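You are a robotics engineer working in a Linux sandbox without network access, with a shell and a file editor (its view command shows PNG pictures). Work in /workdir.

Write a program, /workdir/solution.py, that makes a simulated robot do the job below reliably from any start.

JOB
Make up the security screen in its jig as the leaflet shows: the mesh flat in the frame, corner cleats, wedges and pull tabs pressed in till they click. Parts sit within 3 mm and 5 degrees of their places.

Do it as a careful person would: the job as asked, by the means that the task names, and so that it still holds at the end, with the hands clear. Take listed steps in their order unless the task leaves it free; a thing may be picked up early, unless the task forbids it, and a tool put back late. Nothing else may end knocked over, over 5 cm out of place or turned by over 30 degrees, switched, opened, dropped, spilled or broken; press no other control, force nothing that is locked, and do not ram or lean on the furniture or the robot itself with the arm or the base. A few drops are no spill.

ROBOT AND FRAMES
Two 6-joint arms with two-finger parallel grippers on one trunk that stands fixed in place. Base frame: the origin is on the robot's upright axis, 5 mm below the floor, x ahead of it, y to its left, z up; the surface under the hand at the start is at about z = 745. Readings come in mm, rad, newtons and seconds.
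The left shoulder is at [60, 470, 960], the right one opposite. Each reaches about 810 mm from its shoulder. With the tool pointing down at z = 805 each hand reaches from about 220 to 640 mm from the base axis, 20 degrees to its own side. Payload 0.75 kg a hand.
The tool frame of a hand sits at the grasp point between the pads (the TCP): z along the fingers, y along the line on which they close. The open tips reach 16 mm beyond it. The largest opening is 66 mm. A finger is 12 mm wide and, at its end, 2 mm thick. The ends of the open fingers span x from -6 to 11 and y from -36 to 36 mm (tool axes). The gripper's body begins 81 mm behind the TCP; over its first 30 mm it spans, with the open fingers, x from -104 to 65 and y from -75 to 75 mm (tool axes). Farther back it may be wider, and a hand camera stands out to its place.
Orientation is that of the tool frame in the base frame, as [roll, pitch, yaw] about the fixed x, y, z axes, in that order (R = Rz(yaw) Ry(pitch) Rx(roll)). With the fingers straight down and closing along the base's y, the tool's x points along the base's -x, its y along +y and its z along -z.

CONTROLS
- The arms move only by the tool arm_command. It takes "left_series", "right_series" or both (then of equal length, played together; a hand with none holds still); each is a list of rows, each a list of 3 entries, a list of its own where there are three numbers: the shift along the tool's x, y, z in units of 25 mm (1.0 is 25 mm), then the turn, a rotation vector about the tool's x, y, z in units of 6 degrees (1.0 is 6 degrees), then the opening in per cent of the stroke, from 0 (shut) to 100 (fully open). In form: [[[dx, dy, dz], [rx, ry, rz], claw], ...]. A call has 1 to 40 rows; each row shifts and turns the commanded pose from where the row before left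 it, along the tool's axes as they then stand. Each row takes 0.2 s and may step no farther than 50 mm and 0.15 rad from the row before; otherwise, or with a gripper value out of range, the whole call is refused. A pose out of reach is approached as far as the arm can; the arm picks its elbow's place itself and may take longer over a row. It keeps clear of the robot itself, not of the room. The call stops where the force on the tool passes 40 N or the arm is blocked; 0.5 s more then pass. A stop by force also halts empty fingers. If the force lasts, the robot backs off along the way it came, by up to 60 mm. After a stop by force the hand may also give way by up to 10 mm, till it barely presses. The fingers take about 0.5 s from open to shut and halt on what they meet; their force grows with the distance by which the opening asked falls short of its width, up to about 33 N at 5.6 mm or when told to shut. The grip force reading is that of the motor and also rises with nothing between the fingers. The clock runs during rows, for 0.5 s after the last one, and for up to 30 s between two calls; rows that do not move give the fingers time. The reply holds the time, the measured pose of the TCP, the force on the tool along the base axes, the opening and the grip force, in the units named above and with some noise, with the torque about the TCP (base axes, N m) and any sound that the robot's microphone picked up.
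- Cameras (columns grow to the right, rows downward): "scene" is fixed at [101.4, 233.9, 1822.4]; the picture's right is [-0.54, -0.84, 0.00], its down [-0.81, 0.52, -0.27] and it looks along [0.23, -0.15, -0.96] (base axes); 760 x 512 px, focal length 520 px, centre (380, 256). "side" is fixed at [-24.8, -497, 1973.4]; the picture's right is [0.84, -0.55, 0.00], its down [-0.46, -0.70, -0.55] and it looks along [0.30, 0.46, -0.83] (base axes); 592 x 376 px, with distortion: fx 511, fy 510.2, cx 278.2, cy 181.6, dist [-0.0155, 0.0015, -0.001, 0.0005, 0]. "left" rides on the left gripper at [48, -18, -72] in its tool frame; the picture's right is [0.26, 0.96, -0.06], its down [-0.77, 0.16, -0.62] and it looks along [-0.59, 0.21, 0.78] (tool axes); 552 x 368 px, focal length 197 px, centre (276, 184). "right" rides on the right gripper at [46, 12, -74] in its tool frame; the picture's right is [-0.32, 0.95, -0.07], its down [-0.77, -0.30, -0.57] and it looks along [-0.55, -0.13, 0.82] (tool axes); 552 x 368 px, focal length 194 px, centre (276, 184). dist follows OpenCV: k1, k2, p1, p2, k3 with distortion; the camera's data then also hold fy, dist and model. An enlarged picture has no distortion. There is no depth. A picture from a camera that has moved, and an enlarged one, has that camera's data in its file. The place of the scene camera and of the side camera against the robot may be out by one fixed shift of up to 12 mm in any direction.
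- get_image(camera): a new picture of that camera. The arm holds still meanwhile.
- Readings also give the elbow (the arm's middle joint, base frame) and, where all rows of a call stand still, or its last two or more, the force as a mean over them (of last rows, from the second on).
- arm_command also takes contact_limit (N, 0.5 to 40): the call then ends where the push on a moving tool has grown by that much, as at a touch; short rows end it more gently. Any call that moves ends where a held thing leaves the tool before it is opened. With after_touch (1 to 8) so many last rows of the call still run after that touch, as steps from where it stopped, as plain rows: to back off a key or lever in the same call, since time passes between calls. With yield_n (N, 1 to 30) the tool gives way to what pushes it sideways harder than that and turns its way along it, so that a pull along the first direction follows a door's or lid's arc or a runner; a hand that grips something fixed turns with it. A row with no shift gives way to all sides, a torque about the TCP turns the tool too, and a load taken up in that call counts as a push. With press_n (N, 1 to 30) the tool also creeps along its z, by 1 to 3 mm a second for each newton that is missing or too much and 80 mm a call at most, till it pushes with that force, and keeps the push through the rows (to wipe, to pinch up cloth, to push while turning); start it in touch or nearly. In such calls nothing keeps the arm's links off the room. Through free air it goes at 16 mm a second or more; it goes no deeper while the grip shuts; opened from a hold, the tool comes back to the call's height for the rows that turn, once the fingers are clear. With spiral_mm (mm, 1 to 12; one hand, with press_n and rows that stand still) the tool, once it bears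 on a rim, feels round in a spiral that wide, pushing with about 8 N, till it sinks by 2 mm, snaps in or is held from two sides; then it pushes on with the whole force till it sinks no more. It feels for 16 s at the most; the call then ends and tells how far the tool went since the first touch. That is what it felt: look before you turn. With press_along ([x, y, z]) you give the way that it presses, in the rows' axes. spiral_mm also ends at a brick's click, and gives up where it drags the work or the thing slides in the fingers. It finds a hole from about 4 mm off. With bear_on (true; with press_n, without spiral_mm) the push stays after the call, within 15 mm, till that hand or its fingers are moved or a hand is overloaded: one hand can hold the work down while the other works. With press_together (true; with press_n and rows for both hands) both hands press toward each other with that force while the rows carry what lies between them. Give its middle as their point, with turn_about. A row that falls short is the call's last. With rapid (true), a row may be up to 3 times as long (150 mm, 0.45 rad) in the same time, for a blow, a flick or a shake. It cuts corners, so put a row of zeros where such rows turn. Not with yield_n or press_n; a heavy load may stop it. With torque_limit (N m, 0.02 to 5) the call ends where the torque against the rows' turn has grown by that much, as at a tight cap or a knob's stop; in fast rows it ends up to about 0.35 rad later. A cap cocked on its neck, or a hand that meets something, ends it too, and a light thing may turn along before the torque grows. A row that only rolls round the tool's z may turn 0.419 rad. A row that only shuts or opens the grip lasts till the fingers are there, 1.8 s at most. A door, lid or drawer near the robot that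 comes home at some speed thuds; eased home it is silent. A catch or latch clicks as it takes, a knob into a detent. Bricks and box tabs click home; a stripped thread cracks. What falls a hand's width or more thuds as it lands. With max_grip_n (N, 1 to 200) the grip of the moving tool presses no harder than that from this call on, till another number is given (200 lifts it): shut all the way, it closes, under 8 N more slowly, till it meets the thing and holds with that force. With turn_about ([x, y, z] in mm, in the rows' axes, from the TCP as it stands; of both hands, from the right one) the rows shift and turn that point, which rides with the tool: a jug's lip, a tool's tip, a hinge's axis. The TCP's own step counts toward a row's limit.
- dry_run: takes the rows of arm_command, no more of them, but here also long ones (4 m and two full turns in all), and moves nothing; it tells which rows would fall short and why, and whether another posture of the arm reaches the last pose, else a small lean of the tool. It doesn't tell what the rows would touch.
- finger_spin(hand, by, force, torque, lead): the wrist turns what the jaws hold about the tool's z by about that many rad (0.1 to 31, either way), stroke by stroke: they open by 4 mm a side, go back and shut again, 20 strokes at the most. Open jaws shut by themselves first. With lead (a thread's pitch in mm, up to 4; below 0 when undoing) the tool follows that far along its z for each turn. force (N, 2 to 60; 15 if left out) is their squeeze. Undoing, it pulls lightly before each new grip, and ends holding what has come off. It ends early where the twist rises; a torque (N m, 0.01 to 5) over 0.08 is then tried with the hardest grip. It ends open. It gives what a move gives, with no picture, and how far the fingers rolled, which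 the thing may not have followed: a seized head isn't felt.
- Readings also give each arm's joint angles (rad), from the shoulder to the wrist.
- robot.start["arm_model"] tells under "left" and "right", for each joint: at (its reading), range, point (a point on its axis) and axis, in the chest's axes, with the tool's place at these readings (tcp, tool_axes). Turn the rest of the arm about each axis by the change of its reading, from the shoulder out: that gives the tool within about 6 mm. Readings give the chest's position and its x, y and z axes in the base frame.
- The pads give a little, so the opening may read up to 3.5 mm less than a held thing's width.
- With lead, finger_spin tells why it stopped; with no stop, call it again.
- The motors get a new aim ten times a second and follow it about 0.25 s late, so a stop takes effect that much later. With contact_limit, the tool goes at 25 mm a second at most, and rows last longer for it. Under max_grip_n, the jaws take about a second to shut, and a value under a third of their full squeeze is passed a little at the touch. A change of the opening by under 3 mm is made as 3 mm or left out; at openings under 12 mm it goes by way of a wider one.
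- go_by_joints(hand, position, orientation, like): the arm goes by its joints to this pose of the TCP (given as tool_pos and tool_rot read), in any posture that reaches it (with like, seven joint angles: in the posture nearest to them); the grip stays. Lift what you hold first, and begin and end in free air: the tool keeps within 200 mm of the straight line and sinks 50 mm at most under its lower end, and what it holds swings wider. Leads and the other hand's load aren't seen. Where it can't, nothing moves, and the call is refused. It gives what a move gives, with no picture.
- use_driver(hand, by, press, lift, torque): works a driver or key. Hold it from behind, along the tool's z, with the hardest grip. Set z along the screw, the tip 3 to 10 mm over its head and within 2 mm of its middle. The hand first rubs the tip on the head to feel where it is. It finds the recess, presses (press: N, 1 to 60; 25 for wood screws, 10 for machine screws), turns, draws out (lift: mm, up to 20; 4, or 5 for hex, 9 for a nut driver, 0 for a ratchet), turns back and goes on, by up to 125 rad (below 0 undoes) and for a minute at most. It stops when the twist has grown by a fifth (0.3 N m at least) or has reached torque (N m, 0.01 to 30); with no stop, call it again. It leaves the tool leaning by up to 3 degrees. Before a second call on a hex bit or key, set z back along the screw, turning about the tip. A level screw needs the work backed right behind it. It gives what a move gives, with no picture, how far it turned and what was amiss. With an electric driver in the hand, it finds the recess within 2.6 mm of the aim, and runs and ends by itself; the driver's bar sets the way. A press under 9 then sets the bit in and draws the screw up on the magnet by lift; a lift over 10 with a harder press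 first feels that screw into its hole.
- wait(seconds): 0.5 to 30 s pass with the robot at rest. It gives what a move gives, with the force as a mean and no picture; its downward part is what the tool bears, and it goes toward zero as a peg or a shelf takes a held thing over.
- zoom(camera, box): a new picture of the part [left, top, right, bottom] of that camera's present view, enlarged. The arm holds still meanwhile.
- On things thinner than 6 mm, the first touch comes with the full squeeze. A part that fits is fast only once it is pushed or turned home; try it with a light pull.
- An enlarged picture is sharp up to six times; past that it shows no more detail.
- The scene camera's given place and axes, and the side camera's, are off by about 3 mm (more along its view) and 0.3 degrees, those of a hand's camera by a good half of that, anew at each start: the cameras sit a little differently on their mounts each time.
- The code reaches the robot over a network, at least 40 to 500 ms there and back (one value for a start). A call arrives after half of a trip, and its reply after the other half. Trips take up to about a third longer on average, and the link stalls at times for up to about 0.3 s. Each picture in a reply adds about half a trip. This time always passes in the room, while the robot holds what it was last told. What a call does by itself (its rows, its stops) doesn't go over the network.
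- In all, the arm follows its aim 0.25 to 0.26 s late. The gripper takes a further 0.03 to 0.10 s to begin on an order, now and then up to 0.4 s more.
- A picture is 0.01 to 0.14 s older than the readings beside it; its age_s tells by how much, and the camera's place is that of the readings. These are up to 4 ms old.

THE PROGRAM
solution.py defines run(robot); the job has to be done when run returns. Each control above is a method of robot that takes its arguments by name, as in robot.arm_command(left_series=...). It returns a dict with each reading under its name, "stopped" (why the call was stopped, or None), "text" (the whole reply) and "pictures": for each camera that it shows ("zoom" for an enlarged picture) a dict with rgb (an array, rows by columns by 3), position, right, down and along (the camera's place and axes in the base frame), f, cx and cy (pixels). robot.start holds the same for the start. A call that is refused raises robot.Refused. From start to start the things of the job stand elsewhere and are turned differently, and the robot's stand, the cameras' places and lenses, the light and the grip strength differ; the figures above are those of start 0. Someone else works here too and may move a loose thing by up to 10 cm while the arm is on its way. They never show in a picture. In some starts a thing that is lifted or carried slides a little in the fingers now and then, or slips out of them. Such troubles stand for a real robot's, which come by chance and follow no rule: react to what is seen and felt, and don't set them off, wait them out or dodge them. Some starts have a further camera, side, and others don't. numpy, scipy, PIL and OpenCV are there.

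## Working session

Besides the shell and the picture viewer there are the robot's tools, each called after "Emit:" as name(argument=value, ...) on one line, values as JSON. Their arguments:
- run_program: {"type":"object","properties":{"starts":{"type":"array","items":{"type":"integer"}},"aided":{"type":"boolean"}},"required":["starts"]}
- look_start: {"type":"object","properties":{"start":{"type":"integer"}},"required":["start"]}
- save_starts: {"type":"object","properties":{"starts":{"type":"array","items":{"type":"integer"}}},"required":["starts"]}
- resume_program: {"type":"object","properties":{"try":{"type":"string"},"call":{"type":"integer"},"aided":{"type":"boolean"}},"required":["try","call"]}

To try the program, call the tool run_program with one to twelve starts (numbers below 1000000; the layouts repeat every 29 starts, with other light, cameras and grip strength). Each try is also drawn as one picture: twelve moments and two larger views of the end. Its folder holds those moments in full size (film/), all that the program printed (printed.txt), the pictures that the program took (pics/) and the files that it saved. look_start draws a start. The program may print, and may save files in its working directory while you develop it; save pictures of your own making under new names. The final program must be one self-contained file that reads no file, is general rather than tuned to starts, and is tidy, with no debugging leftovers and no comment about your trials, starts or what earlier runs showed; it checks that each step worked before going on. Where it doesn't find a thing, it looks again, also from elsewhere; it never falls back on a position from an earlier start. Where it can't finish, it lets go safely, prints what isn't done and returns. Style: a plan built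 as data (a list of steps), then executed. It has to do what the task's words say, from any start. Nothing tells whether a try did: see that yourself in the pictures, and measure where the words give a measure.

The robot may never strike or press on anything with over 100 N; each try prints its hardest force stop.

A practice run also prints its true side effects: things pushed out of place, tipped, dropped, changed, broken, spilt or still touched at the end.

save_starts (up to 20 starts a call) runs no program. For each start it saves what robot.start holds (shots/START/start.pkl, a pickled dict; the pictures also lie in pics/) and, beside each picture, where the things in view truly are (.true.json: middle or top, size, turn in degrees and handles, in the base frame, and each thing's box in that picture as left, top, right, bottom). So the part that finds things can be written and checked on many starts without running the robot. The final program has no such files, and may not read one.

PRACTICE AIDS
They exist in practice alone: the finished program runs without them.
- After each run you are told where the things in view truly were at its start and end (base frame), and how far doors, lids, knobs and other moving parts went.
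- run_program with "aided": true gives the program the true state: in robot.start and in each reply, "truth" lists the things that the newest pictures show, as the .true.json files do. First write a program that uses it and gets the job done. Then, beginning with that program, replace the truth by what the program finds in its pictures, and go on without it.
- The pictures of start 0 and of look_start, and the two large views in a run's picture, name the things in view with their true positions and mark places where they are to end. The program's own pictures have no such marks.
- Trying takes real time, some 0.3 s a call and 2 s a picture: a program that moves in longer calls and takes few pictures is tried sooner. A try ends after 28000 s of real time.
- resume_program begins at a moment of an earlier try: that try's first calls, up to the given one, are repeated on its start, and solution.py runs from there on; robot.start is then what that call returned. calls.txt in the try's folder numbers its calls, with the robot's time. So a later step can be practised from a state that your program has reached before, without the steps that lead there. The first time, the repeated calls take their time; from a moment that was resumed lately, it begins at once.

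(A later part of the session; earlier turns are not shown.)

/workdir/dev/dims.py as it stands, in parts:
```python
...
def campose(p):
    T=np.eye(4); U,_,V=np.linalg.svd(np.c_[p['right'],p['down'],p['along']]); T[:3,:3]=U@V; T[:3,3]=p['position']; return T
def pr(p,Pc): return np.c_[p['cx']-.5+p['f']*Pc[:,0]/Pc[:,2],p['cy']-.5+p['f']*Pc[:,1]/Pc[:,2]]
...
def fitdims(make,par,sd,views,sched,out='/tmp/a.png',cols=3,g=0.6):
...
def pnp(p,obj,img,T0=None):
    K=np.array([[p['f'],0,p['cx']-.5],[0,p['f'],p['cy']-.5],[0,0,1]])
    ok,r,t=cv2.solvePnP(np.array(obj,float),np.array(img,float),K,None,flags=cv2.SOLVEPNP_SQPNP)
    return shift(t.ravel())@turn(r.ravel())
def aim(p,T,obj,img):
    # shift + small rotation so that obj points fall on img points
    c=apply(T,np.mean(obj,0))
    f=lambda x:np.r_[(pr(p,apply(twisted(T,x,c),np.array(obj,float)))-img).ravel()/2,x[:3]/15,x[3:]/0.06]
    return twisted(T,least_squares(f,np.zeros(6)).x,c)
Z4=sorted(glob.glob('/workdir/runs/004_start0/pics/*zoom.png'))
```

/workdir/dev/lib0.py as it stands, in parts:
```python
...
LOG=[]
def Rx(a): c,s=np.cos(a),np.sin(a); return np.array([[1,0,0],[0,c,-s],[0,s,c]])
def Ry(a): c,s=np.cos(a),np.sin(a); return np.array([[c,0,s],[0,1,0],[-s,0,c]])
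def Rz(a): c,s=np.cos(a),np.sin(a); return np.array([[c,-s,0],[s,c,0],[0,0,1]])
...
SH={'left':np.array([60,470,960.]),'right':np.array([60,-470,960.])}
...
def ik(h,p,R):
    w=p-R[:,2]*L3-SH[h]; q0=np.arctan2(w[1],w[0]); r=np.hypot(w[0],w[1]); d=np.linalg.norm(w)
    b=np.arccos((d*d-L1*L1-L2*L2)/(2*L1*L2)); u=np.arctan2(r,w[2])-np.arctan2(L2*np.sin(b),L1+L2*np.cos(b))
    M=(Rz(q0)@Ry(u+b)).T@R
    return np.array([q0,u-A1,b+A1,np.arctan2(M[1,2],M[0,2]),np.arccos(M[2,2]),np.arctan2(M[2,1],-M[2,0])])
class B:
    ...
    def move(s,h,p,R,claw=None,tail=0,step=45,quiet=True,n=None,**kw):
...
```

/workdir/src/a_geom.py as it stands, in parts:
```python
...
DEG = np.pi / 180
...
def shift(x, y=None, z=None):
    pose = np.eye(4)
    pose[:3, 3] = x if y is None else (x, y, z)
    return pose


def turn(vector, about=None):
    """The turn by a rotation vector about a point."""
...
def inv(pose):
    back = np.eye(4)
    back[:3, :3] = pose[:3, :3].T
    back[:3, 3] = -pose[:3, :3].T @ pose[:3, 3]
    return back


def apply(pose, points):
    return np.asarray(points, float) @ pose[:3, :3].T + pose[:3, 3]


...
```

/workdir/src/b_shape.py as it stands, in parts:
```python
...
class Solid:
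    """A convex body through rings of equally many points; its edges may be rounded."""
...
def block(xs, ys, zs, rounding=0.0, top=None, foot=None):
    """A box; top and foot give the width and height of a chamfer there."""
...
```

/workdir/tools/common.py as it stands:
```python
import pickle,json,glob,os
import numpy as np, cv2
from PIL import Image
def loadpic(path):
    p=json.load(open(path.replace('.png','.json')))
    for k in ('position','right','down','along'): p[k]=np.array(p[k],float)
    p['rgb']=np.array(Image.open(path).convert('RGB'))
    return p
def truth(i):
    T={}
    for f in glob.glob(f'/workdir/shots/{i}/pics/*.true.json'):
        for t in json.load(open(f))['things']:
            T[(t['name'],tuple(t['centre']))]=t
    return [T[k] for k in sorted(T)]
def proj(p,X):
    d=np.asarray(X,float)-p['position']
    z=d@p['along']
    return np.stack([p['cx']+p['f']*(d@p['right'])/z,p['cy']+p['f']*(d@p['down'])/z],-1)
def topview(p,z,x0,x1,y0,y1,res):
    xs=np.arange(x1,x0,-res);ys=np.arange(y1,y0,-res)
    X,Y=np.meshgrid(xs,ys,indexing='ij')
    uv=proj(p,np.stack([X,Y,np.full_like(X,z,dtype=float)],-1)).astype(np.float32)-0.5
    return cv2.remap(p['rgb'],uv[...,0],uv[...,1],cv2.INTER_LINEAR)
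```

View /tmp/a.png

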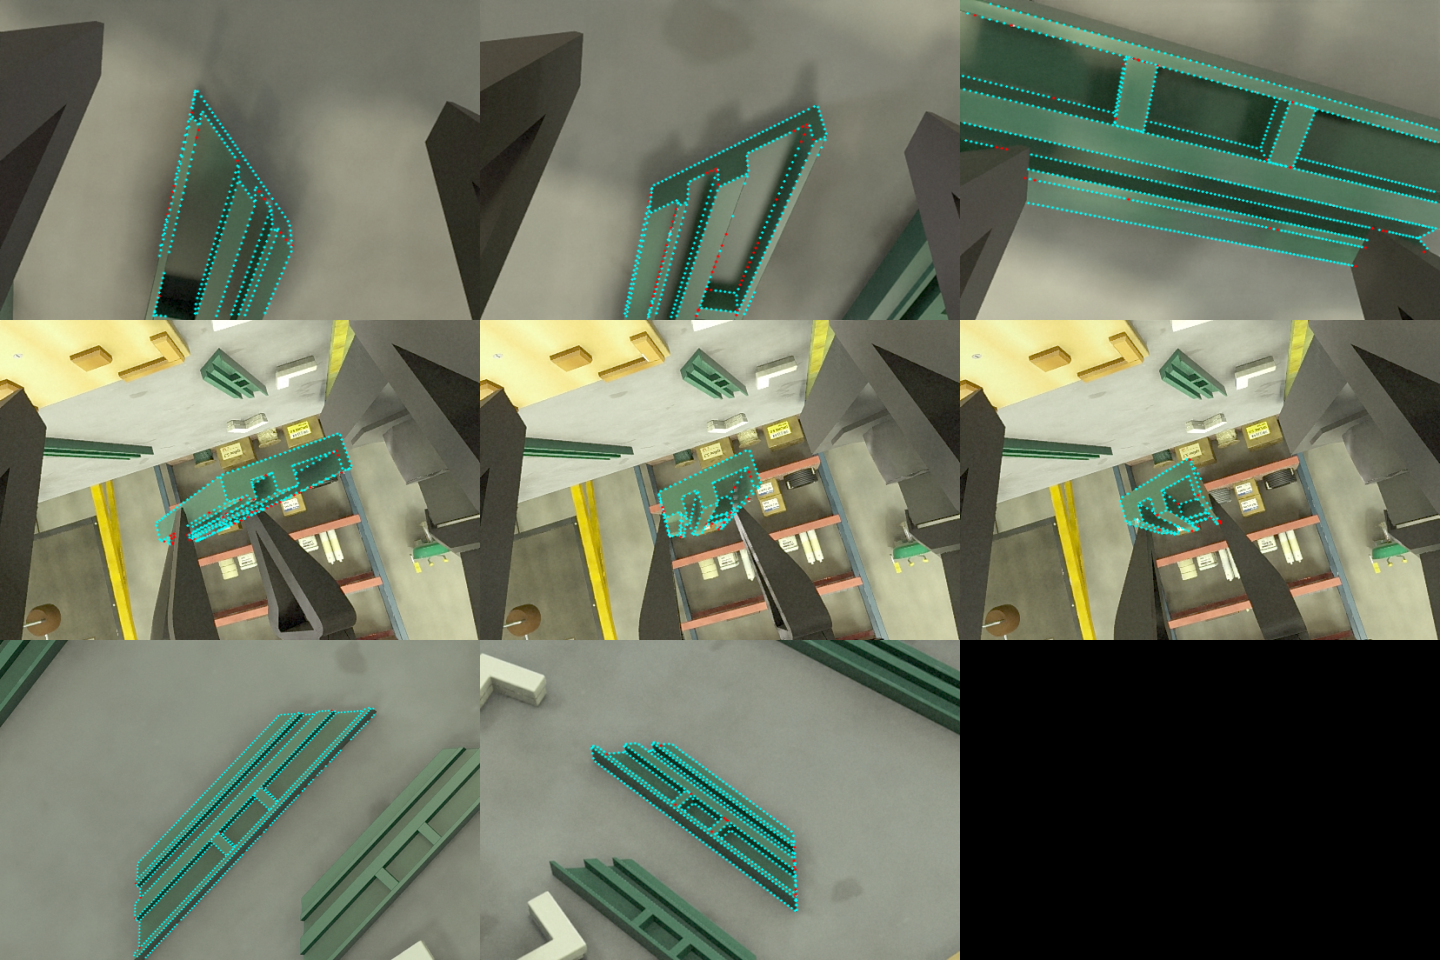

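```bash
cd /workdir; sed -i 's/av0=42,/av0=44.4,/; s/bu0=73,/bu0=74.4,/' dev/dims_jig.py;  python3 dev/dims_jig.py | head -2
cat > dev/dims_rest.py <<'E'
exec(open('/workdir/dev/dims.py').read())
def add(f,o,i,T=None,mask=None):
    p=loadpic('/workdir/runs/'+f+'.png'); T=pnp(p,o,i) if T is None else aim(p,inv(campose(p))@T,o,i)
    V.append(dict(p=p,T=T,sd=(10,0.05)))
    if mask is not None:
        m=cv2.dilate(mask(p['rgb'].astype(float)).astype('u1'),np.ones((5,5))); h,w=m.shape
        V[-1]['mask']=lambda uv,P:m[np.clip(uv[:,1].astype(int),0,h-1),np.clip(uv[:,0].astype(int),0,w-1)]>0
def back(box,k,rot,off,pt):
    w,h=(box[2]-box[0])*k,(box[3]-box[1])*k; d=np.array(pt,float)-off-[w/2,h/2]; a=rot*DEG
    return (d@np.array([[np.cos(a),np.sin(a)],[-np.sin(a),np.cos(a)]])+[w/2,h/2])/k+box[:2]-0.5
def cleat(L,W,H,hp,r,p0,p1,pl,cw,ch):
    return [block((0,L),(0,W),(hp,H),r),block((0,W),(0,L),(hp,H),r),block((p0,pl),(p0,p1),(0,hp),foot=(cw,ch)),block((p0,p1),(p0,pl),(0,hp),foot=(cw,ch))]
V=[]
top=[[0,0,15.3],[48,0,15.3],[48,16,15.3],[16,16,15.3],[16,48,15.3],[0,48,15.3]]
add('004_start0/pics/055_zoom',top,[[381,235],[301,76],[237,100],[300,216],[169,263],[200,298]])
add('004_start0/pics/061_zoom',top,[[392,148],[157,122],[157,181],[314,197],[295,300],[350,304]])
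add('004_start0/pics/067_zoom',top,[[300,92],[141,215],[187,249],[297,178],[391,259],[440,230]])
light=lambda r:(r[...,1]>75)&(r[...,0]<1.1*r[...,1])
add('007_start0/pics/024_zoom',[[0,0,15.3],[0,48,15.3],[48,0,15.3],[48,16,15.3],[0,48,7.6],[0,0,7.6]],back((135,135,315,245),3,169,(500,520),[[1005,638],[552,645],[920,571],[812,573],[553,720],[1003,708]]),mask=light)
add('007_start0/pics/029_zoom',[[0,48,15.3],[16,48,15.3],[16,16,15.3],[48,16,15.3],[48,0,15.3],[14,46,0]],[[343,168],[322,183],[246,203],[150,233],[143,222],[307,135]],mask=light);V.pop()
add(Z4[16][14:-4],top,[[169,48],[82,80],[90,102],[151,83],[176,133],[208,124]]);V.pop()
add(Z4[15][14:-4],top,np.array([[141,233],[68,262],[76,281],[125,261],[147,306],[179,293]])*[592/480,376/320])
add(Z4[1][14:-4],top,np.array([[310,262],[331,325],[359,315],[344,273],[398,243],[387,219]])*[760/480,512/320])
fitdims(cleat,dict(L=48,W=16,H=15.6,hp=7.6,r=1,p0=2.6,p1=14.6,pl=46.5,cw=1.2,ch=1.5),dict(L=.02,H=0.2,r=.3),V,[(4,0)]*4+[(3,1)]*4+[(2,1)]*6+[(1.5,1)]*4,cols=6,g=.8,out='/tmp/a1.png')
def tab(FL,FW,z0,z1,H,nl,nw,pl,pw,cw,ch,r1,r2):
    return [block((-FL,FL),(-FW,FW),(z0,z1),r1),block((-nl,nl),(-nw,nw),(z1,H),r2),block((-pl,pl),(-pw,pw),(0,z0),foot=(cw,ch))]
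V=[]
T=shift(294,-72,751.6)@turn(Z*-77*DEG)@turn(X*90*DEG)@shift(0,0,-14.3)
add('004_start0/pics/080_zoom',[[16,6.7,9.6],[-16,6.7,9.6],[13,5,28],[-13,5,28]],[[243,152],[289,298],[352,125],[378,250]],T)
add('004_start0/pics/086_zoom',[[16,6.7,9.6],[-16,6.7,9.6],[13,5,28],[-13,5,28]],[[215,220],[410,173],[206,108],[369,76]],T)
add('004_start0/pics/092_zoom',[[-16,6.7,9.6],[16,6.7,9.6],[-13,5,28],[13,5,28]],[[138,221],[334,166],[190,282],[332,241]],T)
add('004_start0/pics/098_zoom',[[16,6.7,9.6],[-16,6.7,9.6],[13,5,28],[-13,5,28]],[[226,160],[384,258],[300,62],[426,152]],T)
for k in (10,24):
    p=loadpic(Z4[k]); g=cv2.GaussianBlur(p['rgb'][...,1],(0,0),1.5); n,lab,st,ce=cv2.connectedComponentsWithStats((g<0.66*np.median(g)).astype('u1'))
    u=pr(p,apply(inv(campose(p))@T,[[0,0,14.]]))[0]; c=ce[np.argmin(np.linalg.norm(ce-u,axis=1)+1e4*(st[:,4]<800)+1e4*(np.arange(n)==0))]
    add(Z4[k][14:-4],[[0,0,14]],[c],T)
fitdims(tab,dict(FL=16,FW=6.7,z0=7.6,z1=12,H=28.6,nl=13,nw=4,pl=13,pw=6,cw=1.2,ch=1.5,r1=1,r2=2),dict(FL=.02,FW=0.2,H=0.2,r1=.3,r2=.3),V,[(6,0)]*4+[(4,1)]*4+[(3,1)]*4+[(2,1)]*6+[(1.5,1)]*4,cols=6,g=.5,out='/tmp/a2.png')
for v in V[4:]: print((campose(v['p'])@v['T'])[2])
def wedge(L,W,z0,H,r,tl,tw,cw,ch,o):
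    return [block((-L,L),(-W,W),(z0,H),r),block((-tl,tl),(o-tw,o+tw),(0,z0),foot=(cw,ch))]
V=[]
T=shift(473,-66,745)@turn(Z*3*DEG)
add('004_start0/pics/103_zoom',[[-57,-8,15],[-57,8,15],[-56,0,0],[0,-8,15]],[[250,207],[338,187],[286,146],[316,400]],T)
add('004_start0/pics/109_zoom',[[-57,-8,15],[-57,8,15],[57,-8,15]],[[352,138],[387,182],[25,350]],T)
add('005_start0/pics/024_zoom',[[-57,8,15],[-57,-8,15],[-57,8,7],[-57,-8,7],[-57,0,0],[57,-8,15]],np.r_[back((230,155,320,245),4,172,(1100,520),[[1143,598],[1427,583],[1143,722],[1427,712],[1287,840]]),[[291,287]]],mask=lambda r:r.max(2)<110)
for k in (11,25):
    p=loadpic(Z4[k]); g=cv2.GaussianBlur(p['rgb'][...,0],(0,0),1.5); n,lab,st,ce=cv2.connectedComponentsWithStats(cv2.morphologyEx((g<0.6*np.median(g)).astype('u1'),cv2.MORPH_OPEN,np.ones((9,9))))
    u=pr(p,apply(inv(campose(p))@T,[[0,0,10.]]))[0]; c=ce[np.argmin(np.linalg.norm(ce-u,axis=1)+1e4*(st[:,4]<800)+1e4*(np.arange(n)==0))]
    add(Z4[k][14:-4],[[0,0,9]],[c],T);V[-1]['sd']=(5,0.01)
fitdims(wedge,dict(L=57,W=8,z0=7,H=15,r=1.5,tl=56,tw=3,cw=1.2,ch=1.5,o=0),dict(L=.1,W=0.1,H=0.2,r=.3),V,[(6,0)]*4+[(3,1)]*4+[(2,1)]*6+[(1.5,1)]*4,cols=6,g=.5,out='/tmp/a3.png')
im=np.vstack([np.array(Image.open(f'/tmp/a{i}.png')) for i in(1,2,3)])
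im=np.hstack([im[:,k*480+90:k*480+390] for k in range(6)])
Image.fromarray(im).save('/tmp/a.png')
E
rm /tmp/a.png; python3 dev/dims_rest.py
```

```text
U=140.00(0.01) V=110.02(0.07) th=12.46(0.15) r=1.54(0.16) a0=120.44(0.04) a1=134.50(0.05) av0=44.40(0.05) av1=104.45(0.08) b0=90.42(0.06) b1=104.47(0.07) bu0=74.44(0.07) bu1=122.54(0.09) h=6.78(0.07) cw=1.96(0.02) ch=3.02(0.05) su0=58.03(0.05) su1=83.69(0.05) sv0=27.99(0.03) sv1=53.64(0.05) sh=6.78(0.08)
inl [0.91, 0.99, 0.95, 0.99, 0.97, 0.96, 0.94, 0.93, 0.95, 0.96, 0.91, 0.92, 0.93, 0.52]
L=48.00(0.02) W=15.40(0.13) H=15.62(0.15) hp=7.96(0.16) r=1.24(0.22) p0=2.70(0.09) p1=14.95(0.12) pl=46.04(0.25) cw=1.49(0.32) ch=1.98(0.15)
inl [0.76, 0.83, 0.89, 0.9, 0.52, 0.25]
FL=16.00(0.02) FW=6.80(0.13) z0=7.80(0.05) z1=11.96(0.07) H=28.60(0.10) nl=12.93(0.05) nw=3.50(0.21) pl=13.05(0.05) pw=5.80(0.07) cw=1.22(0.05) ch=1.83(0.04) r1=0.90(0.20) r2=2.04(0.27)
inl [0.78, 0.82, 0.96, 0.85, 0.73, 0.87]
[  0.01   1.    -0.09 747.38]
[  0.     1.     0.04 745.09]
L=57.01(0.10) W=7.98(0.08) z0=6.95(0.24) H=15.06(0.18) r=1.49(0.24) tl=56.39(0.18) tw=3.02(0.08) cw=1.08(0.22) ch=1.39(0.25) o=0.00(0.14)
inl [0.99, 0.95, 0.83, 0.48, 0.74]
```

View /tmp/a.png

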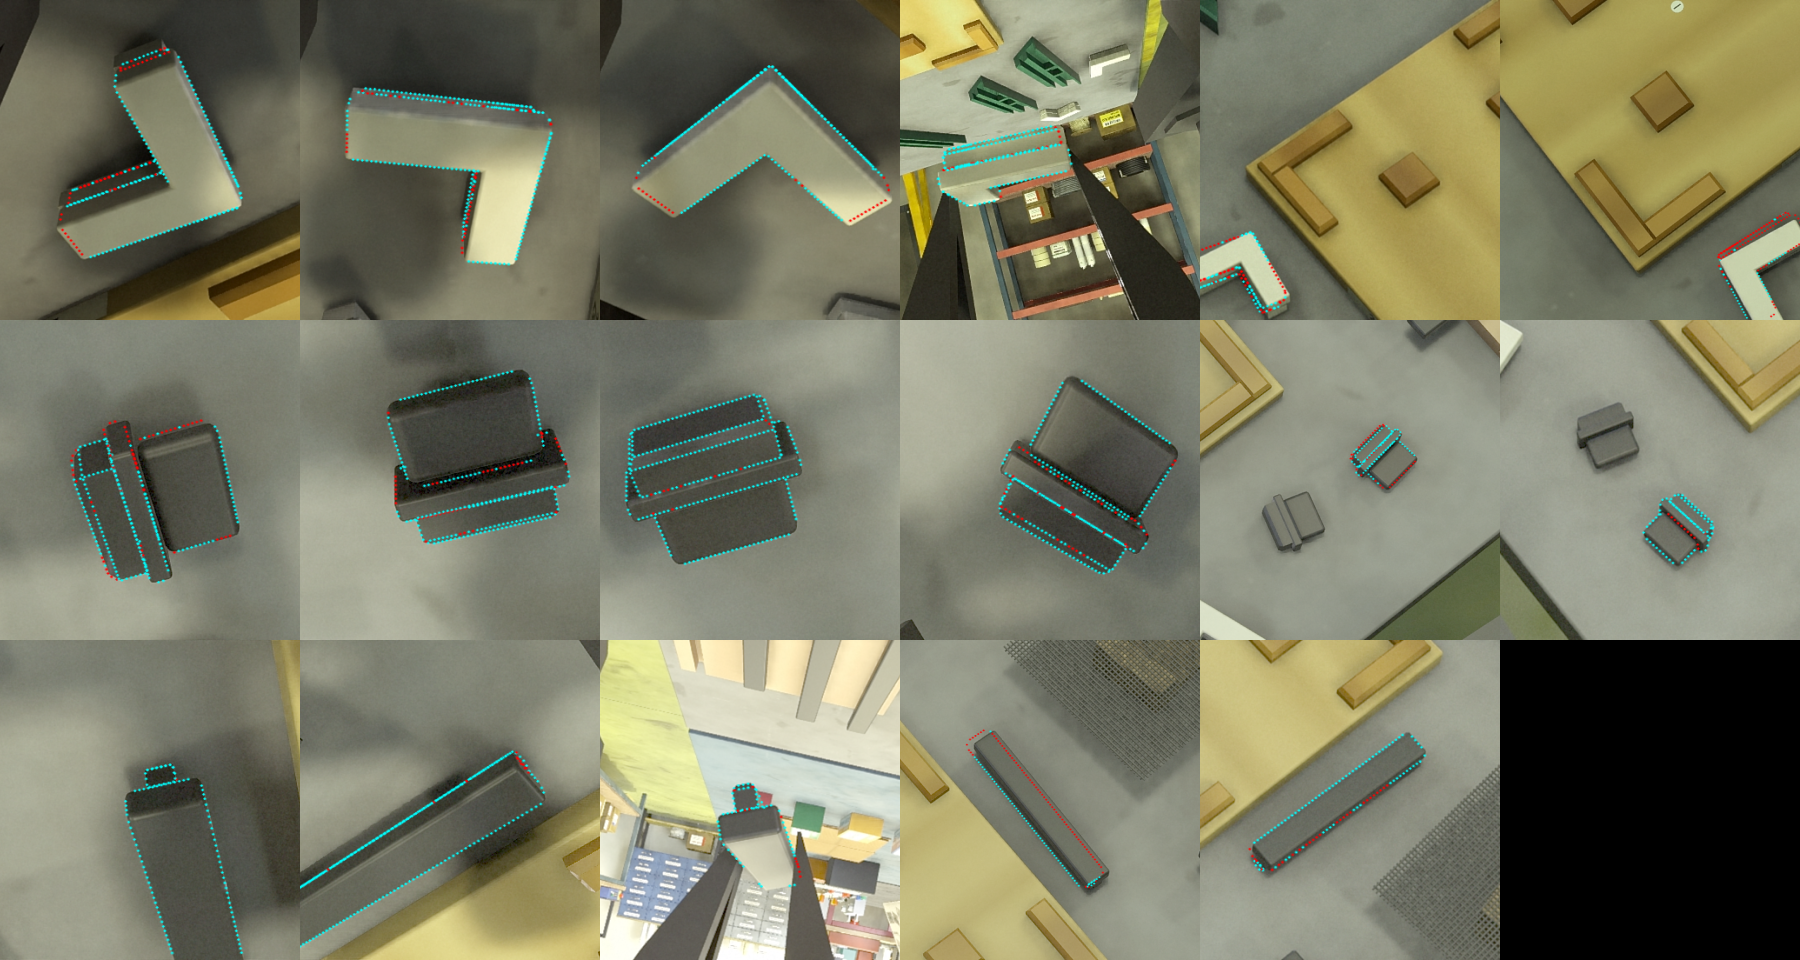

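```bash
cd /workdir; sed -i 's/dict(L=48,W=16,H=15.6,hp=7.6,r=1,p0=2.6,p1=14.6,pl=46.5,cw=1.2,ch=1.5)/dict(L=48,W=15,H=15.6,hp=7.7,r=1.2,p0=2.4,p1=14.2,pl=46.5,cw=1.2,ch=1.8)/; s/,16,15.3\],\[16,16,15.3\],\[16,48/,15,15.3],[15,15,15.3],[15,48/; s/^fitdims(cleat,\(.*\),V,/fitdims(cleat,\1,V[:4],/; s/V\[:4\],\[(4,0)\]\*4/V[:4],[(9,0)]*3+[(6,1)]*3/' dev/dims_rest.py; python3 dev/dims_rest.py | head -2
cat > /tmp/a.py <<'E'
exec(open('/workdir/dev/dims.py').read())
import pickle
xs=np.arange(-60,60,1.);ys=np.arange(20,90,1.);zs=np.arange(-90,25,1.)
G=np.stack(np.meshgrid(xs,ys,zs,indexing='ij'),-1)
tiles=[];cams=[]
for i in range(15):
    s=pickle.load(open(f'shots/{i}/start.pkl','rb'))
    for h in('left','right'):
        p=s['pictures'][h];T=shift(np.array(s[h+'_tool_pos']));T[:3,:3]=Rotation.from_euler('xyz',s[h+'_tool_rot']).as_matrix()
        C=inv(T)@campose(p); cams.append(np.r_[C[:3,3],C[:3,2]])
        if i in(1,4) :
            for sg in(1,-1):
                gx,gz=np.meshgrid(np.arange(-30,45,.25),np.arange(-70,25,.25))
                uv=pr(p,apply(inv(C),np.c_[gx.ravel(),gx.ravel()*0+33*sg,gz.ravel()])).astype('f4').reshape(*gx.shape,2)
                im=(255*(cv2.remap(p['rgb'],uv[...,0],uv[...,1],cv2.INTER_CUBIC)/255.)**.5).astype('u1')
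                for x in range(-30,45,10):
                    for z in range(-70,25,10): cv2.circle(im,((x+30)*4,(z+70)*4),2 if x==z==0 else 1,(255,0,0) if x==0 or z==0 else (0,255,255),-1)
                tiles.append(im)
cams=np.array(cams);print(cams.min(0),cams.max(0));print(cams[:8])
a=np.hstack(tiles[:5])
b=np.hstack([(255*(loadpic(f)['rgb']/255.)**.5).astype('u1') for f in [glob.glob('runs/005_start0/pics/01*_right.png')[0],'shots/4/pics/000_left.png','runs/007_start0/pics/023_right.png']])
Image.fromarray(np.vstack([a,b[:,:1500]])).save('/tmp/a.png')
E
rm /tmp/a.png; ls runs/007_start0/pics/02*right.png; python3 /tmp/a.py
```

```text
L=48.00(0.02) W=14.89(0.11) H=15.63(0.14) hp=8.10(0.15) r=0.99(0.24) p0=3.49(0.09) p1=13.61(0.16) pl=47.04(0.14) cw=0.03(0.07) ch=0.05(0.12)
inl [0.9, 0.78, 0.95, 0.93]
runs/007_start0/pics/023_right.png
runs/007_start0/pics/028_right.png
[ 43.55 -19.06 -74.79  -0.63  -0.22   0.75] [ 55.21  16.82 -69.2   -0.49   0.21   0.85]
[[ 47.59 -17.27 -71.07  -0.59   0.21   0.78]
 [ 45.88  11.86 -74.34  -0.55  -0.13   0.82]
 [ 47.41 -10.21 -71.92  -0.56   0.15   0.82]
 [ 49.42  12.11 -73.68  -0.62  -0.16   0.77]
 [ 49.11 -16.88 -74.6   -0.62   0.2    0.76]
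 [ 49.65   7.03 -70.42  -0.49  -0.19   0.85]
 [ 48.43 -15.05 -72.35  -0.53   0.09   0.84]
 [ 46.09  11.38 -72.69  -0.52  -0.13   0.85]]
```

View /tmp/a.png

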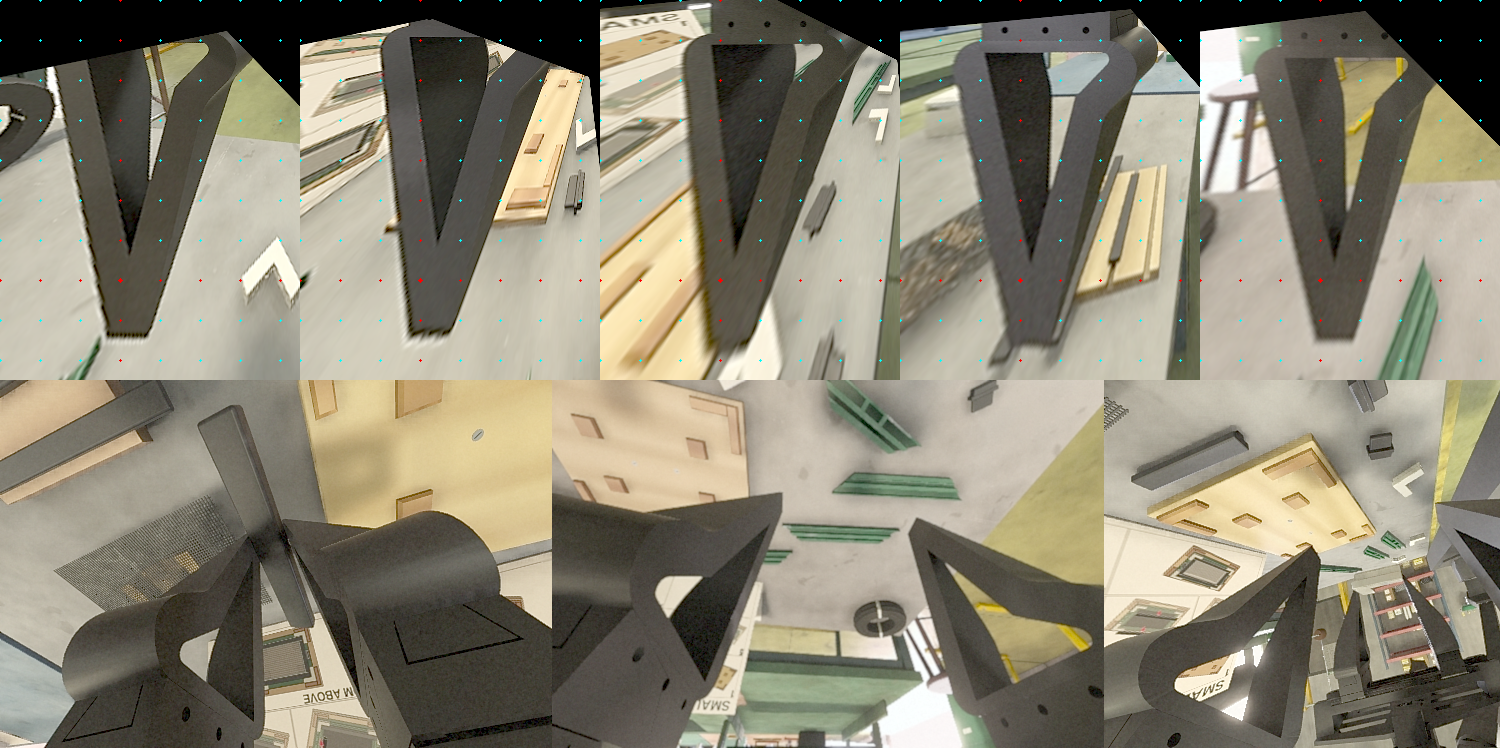

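```bash
cd /workdir; cat > dev/dims_fing.py <<'E'
exec(open('/workdir/dev/dims.py').read())
import pickle
def fing(zt,x0,x1,t0,g0,x2,x3,t1,g1,za,xa,xb,xc,w=33):
    S=[];zb=-30
    def at(z):
        k=(zt-z)/(zt-zb); return x0+k*(x2-x0),x1+k*(x3-x1),w+g0+k*(g1-g0),w+t0+k*(t1-t0)
    for s in(1,-1):
        def ring(z,lo=None,hi=None):
            a,b,c,d=at(z); a=a if lo is None else lo; b=b if hi is None else hi
            return [(a,s*c,z),(b,s*c,z),(b,s*d,z),(a,s*d,z)]
        S+=[Solid([ring(zt),ring(za)]),Solid([ring(za,hi=xa-.01),ring(zb,hi=xb)]),Solid([ring(za,lo=xa+.01),ring(zb,lo=xc)])]
    return S
V=[]
for i in range(15):
    s=pickle.load(open(f'shots/{i}/start.pkl','rb'))
    for h in('left','right'):
        p=s['pictures'][h];T=shift(np.array(s[h+'_tool_pos']));T[:3,:3]=Rotation.from_euler('xyz',s[h+'_tool_rot']).as_matrix()
        V.append(dict(p=p,T=inv(campose(p))@T,sd=(1.2,0.002),mask=lambda uv,P:P[:,2]>-29))
par=dict(zt=15,x0=-3.2,x1=7.2,t0=1.5,g0=0,x2=-11,x3=20.5,t1=15,g1=0,za=-6,xa=3,xb=-1,xc=10)
fitdims(fing,par,dict(t1=4),V,[(5,0)]*4+[(4,1)]*4+[(3,1)]*4+[(2,1)]*4+[(1.5,1)]*4,cols=10,g=.5)
print(np.array([inv(v['T'])[:3,3]-inv(v['T0'])[:3,3] for v in V]).T)
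im=np.array(Image.open('/tmp/a.png'));im=np.hstack([im[60:260,k*480+100:k*480+400] for k in range(5)]);Image.fromarray(im).save('/tmp/a.png')
E
rm /tmp/a.png; python3 dev/dims_fing.py
```

```text
zt=12.42(0.50) x0=0.46(0.31) x1=10.27(0.25) t0=-1.48(0.19) g0=-1.52(0.19) x2=-13.57(0.42) x3=18.44(0.21) t1=18.53(0.42) g1=2.13(0.22) za=-4.93(0.42) xa=4.19(0.27) xb=-4.25(0.38) xc=9.59(0.24)
inl [0.9, 0.89, 0.92, 0.91, 0.9, 0.9, 0.73, 0.91, 0.89, 0.8, 0.83, 0.87, 0.88, 0.84, 0.88, 0.89, 0.62, 0.94, 0.9, 0.88, 0.86, 0.88, 0.93, 0.9, 0.53, 0.54, 0.93, 0.9, 0.81, 0.87]
[[-1.8   0.02  1.2   1.24 -1.56 -0.94 -1.77  0.61  1.15 -0.92 -2.22  0.89 -0.22 -0.75  1.28 -0.32  0.17  1.34 -0.17 -1.07  1.28  1.09 -0.38  0.55  1.49 -0.1   0.85 -1.05  1.34 -0.7 ]
 [-0.62 -1.12  0.64 -0.36 -0.19 -0.35 -0.14 -1.29 -0.77 -0.15 -0.07 -0.43  0.63 -1.04 -1.44  1.35 -0.34  0.48 -1.   -0.41  1.19 -0.55  1.14  0.65 -0.57 -0.86 -0.59 -0.14  1.86 -0.5 ]
 [-0.56 -0.98  1.67 -0.4   1.5   0.86  1.66  0.96 -1.51  1.67  1.99 -0.12 -0.94 -1.58  0.18  1.15  2.1  -1.94 -1.22  0.07 -1.87  0.86  0.89  1.06 -5.13 -3.51  0.42  1.29 -0.    0.97]]
```

View /tmp/a.png

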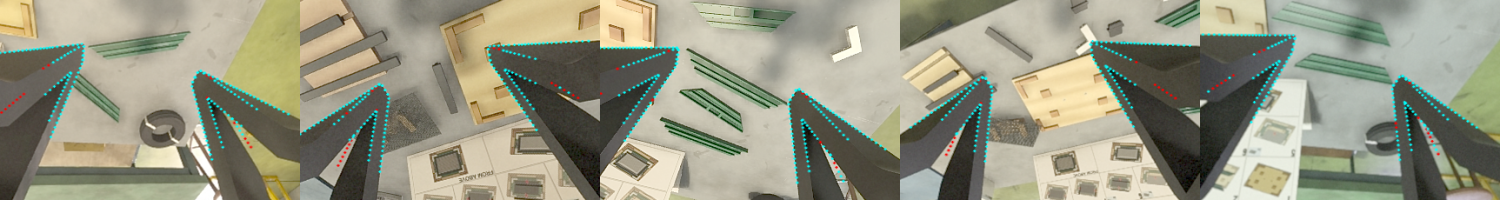

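```bash
cd /workdir
cat dev/lib0.py - > solution.py <<'E'
def run(robot):
    b=B(robot)
    key=int(round(robot.start['pictures']['scene']['position'][0]))
    JJ={101:(452,110),292:(527,8),59:(490,85),-133:(440,70),113:(507,18),730:(513,-140),173:(505,75),108:(547,-45),-2:(525,50),189:(505,115),535:(505,-113),150:(510,13),227:(477,0),58:(497,15),197:(447,-100)}
    J=np.array(JJ[min(JJ,key=lambda k:abs(k-key))]+(757,),float)
    LOG.append(('start',{k:v for k,v in robot.start.items() if k!='pictures'}))
    def pic(c,tag):
        r=robot.get_image(camera=c); LOG.append(('pic',c,tag,{k:v for k,v in b.last.items() if k!='pictures'},r['pictures'][c],b.cmd.get(c),r.get('truth')))
    for h,sg in(('left',1),('right',-1)): b.move(h,[190,sg*660,1030],Rz(sg*0.9)@D)
    pic('scene','full')
    for j in range(3):
        for i in range(3):
            r=robot.zoom(camera='scene',box=[i*760/3,j*512/3,(i+1)*760/3,(j+1)*512/3]); LOG.append(('tile',r['pictures']['zoom']))
    rng=np.random.default_rng(key+500)
    for h,sg in(('left',1),('right',-1)):
        d=J-SH[h]; az=np.arctan2(d[1],d[0]); u=np.array([np.cos(az),np.sin(az),0])
        b.move(h,[350,sg*400,950],D)
        b.move(h,J-u*150+[0,0,130],Rz(az)@Ry(-0.35)@D,tail=1); pic(h,'open')
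        for c in (65,35,0,100):
            b.move(h,*b.cmd[h],claw=c,tail=2); pic(h,'open')
        k=0
        while k<(12 if key in(101,108,730) else 3):
            p=J+[rng.uniform(-110,70),rng.uniform(-130,130),rng.uniform(55,100)]
            R=Rz(az)@Ry(-rng.uniform(0,.6))@Rx(rng.uniform(-.3,.3))@Rz(rng.uniform(-1.5,1.5))@D
            with np.errstate(invalid='ignore'): q=ik(h,p,R)
            if not np.all(np.isfinite(q)) or q[1]>1.1: continue
            b.move(h,p,R,tail=1); pic(h,'jig'); k+=1
        b.move(h,[350,sg*400,950],D)
    pickle.dump(LOG,open('log.pkl','wb'))
E
```

```text
(no output)
```

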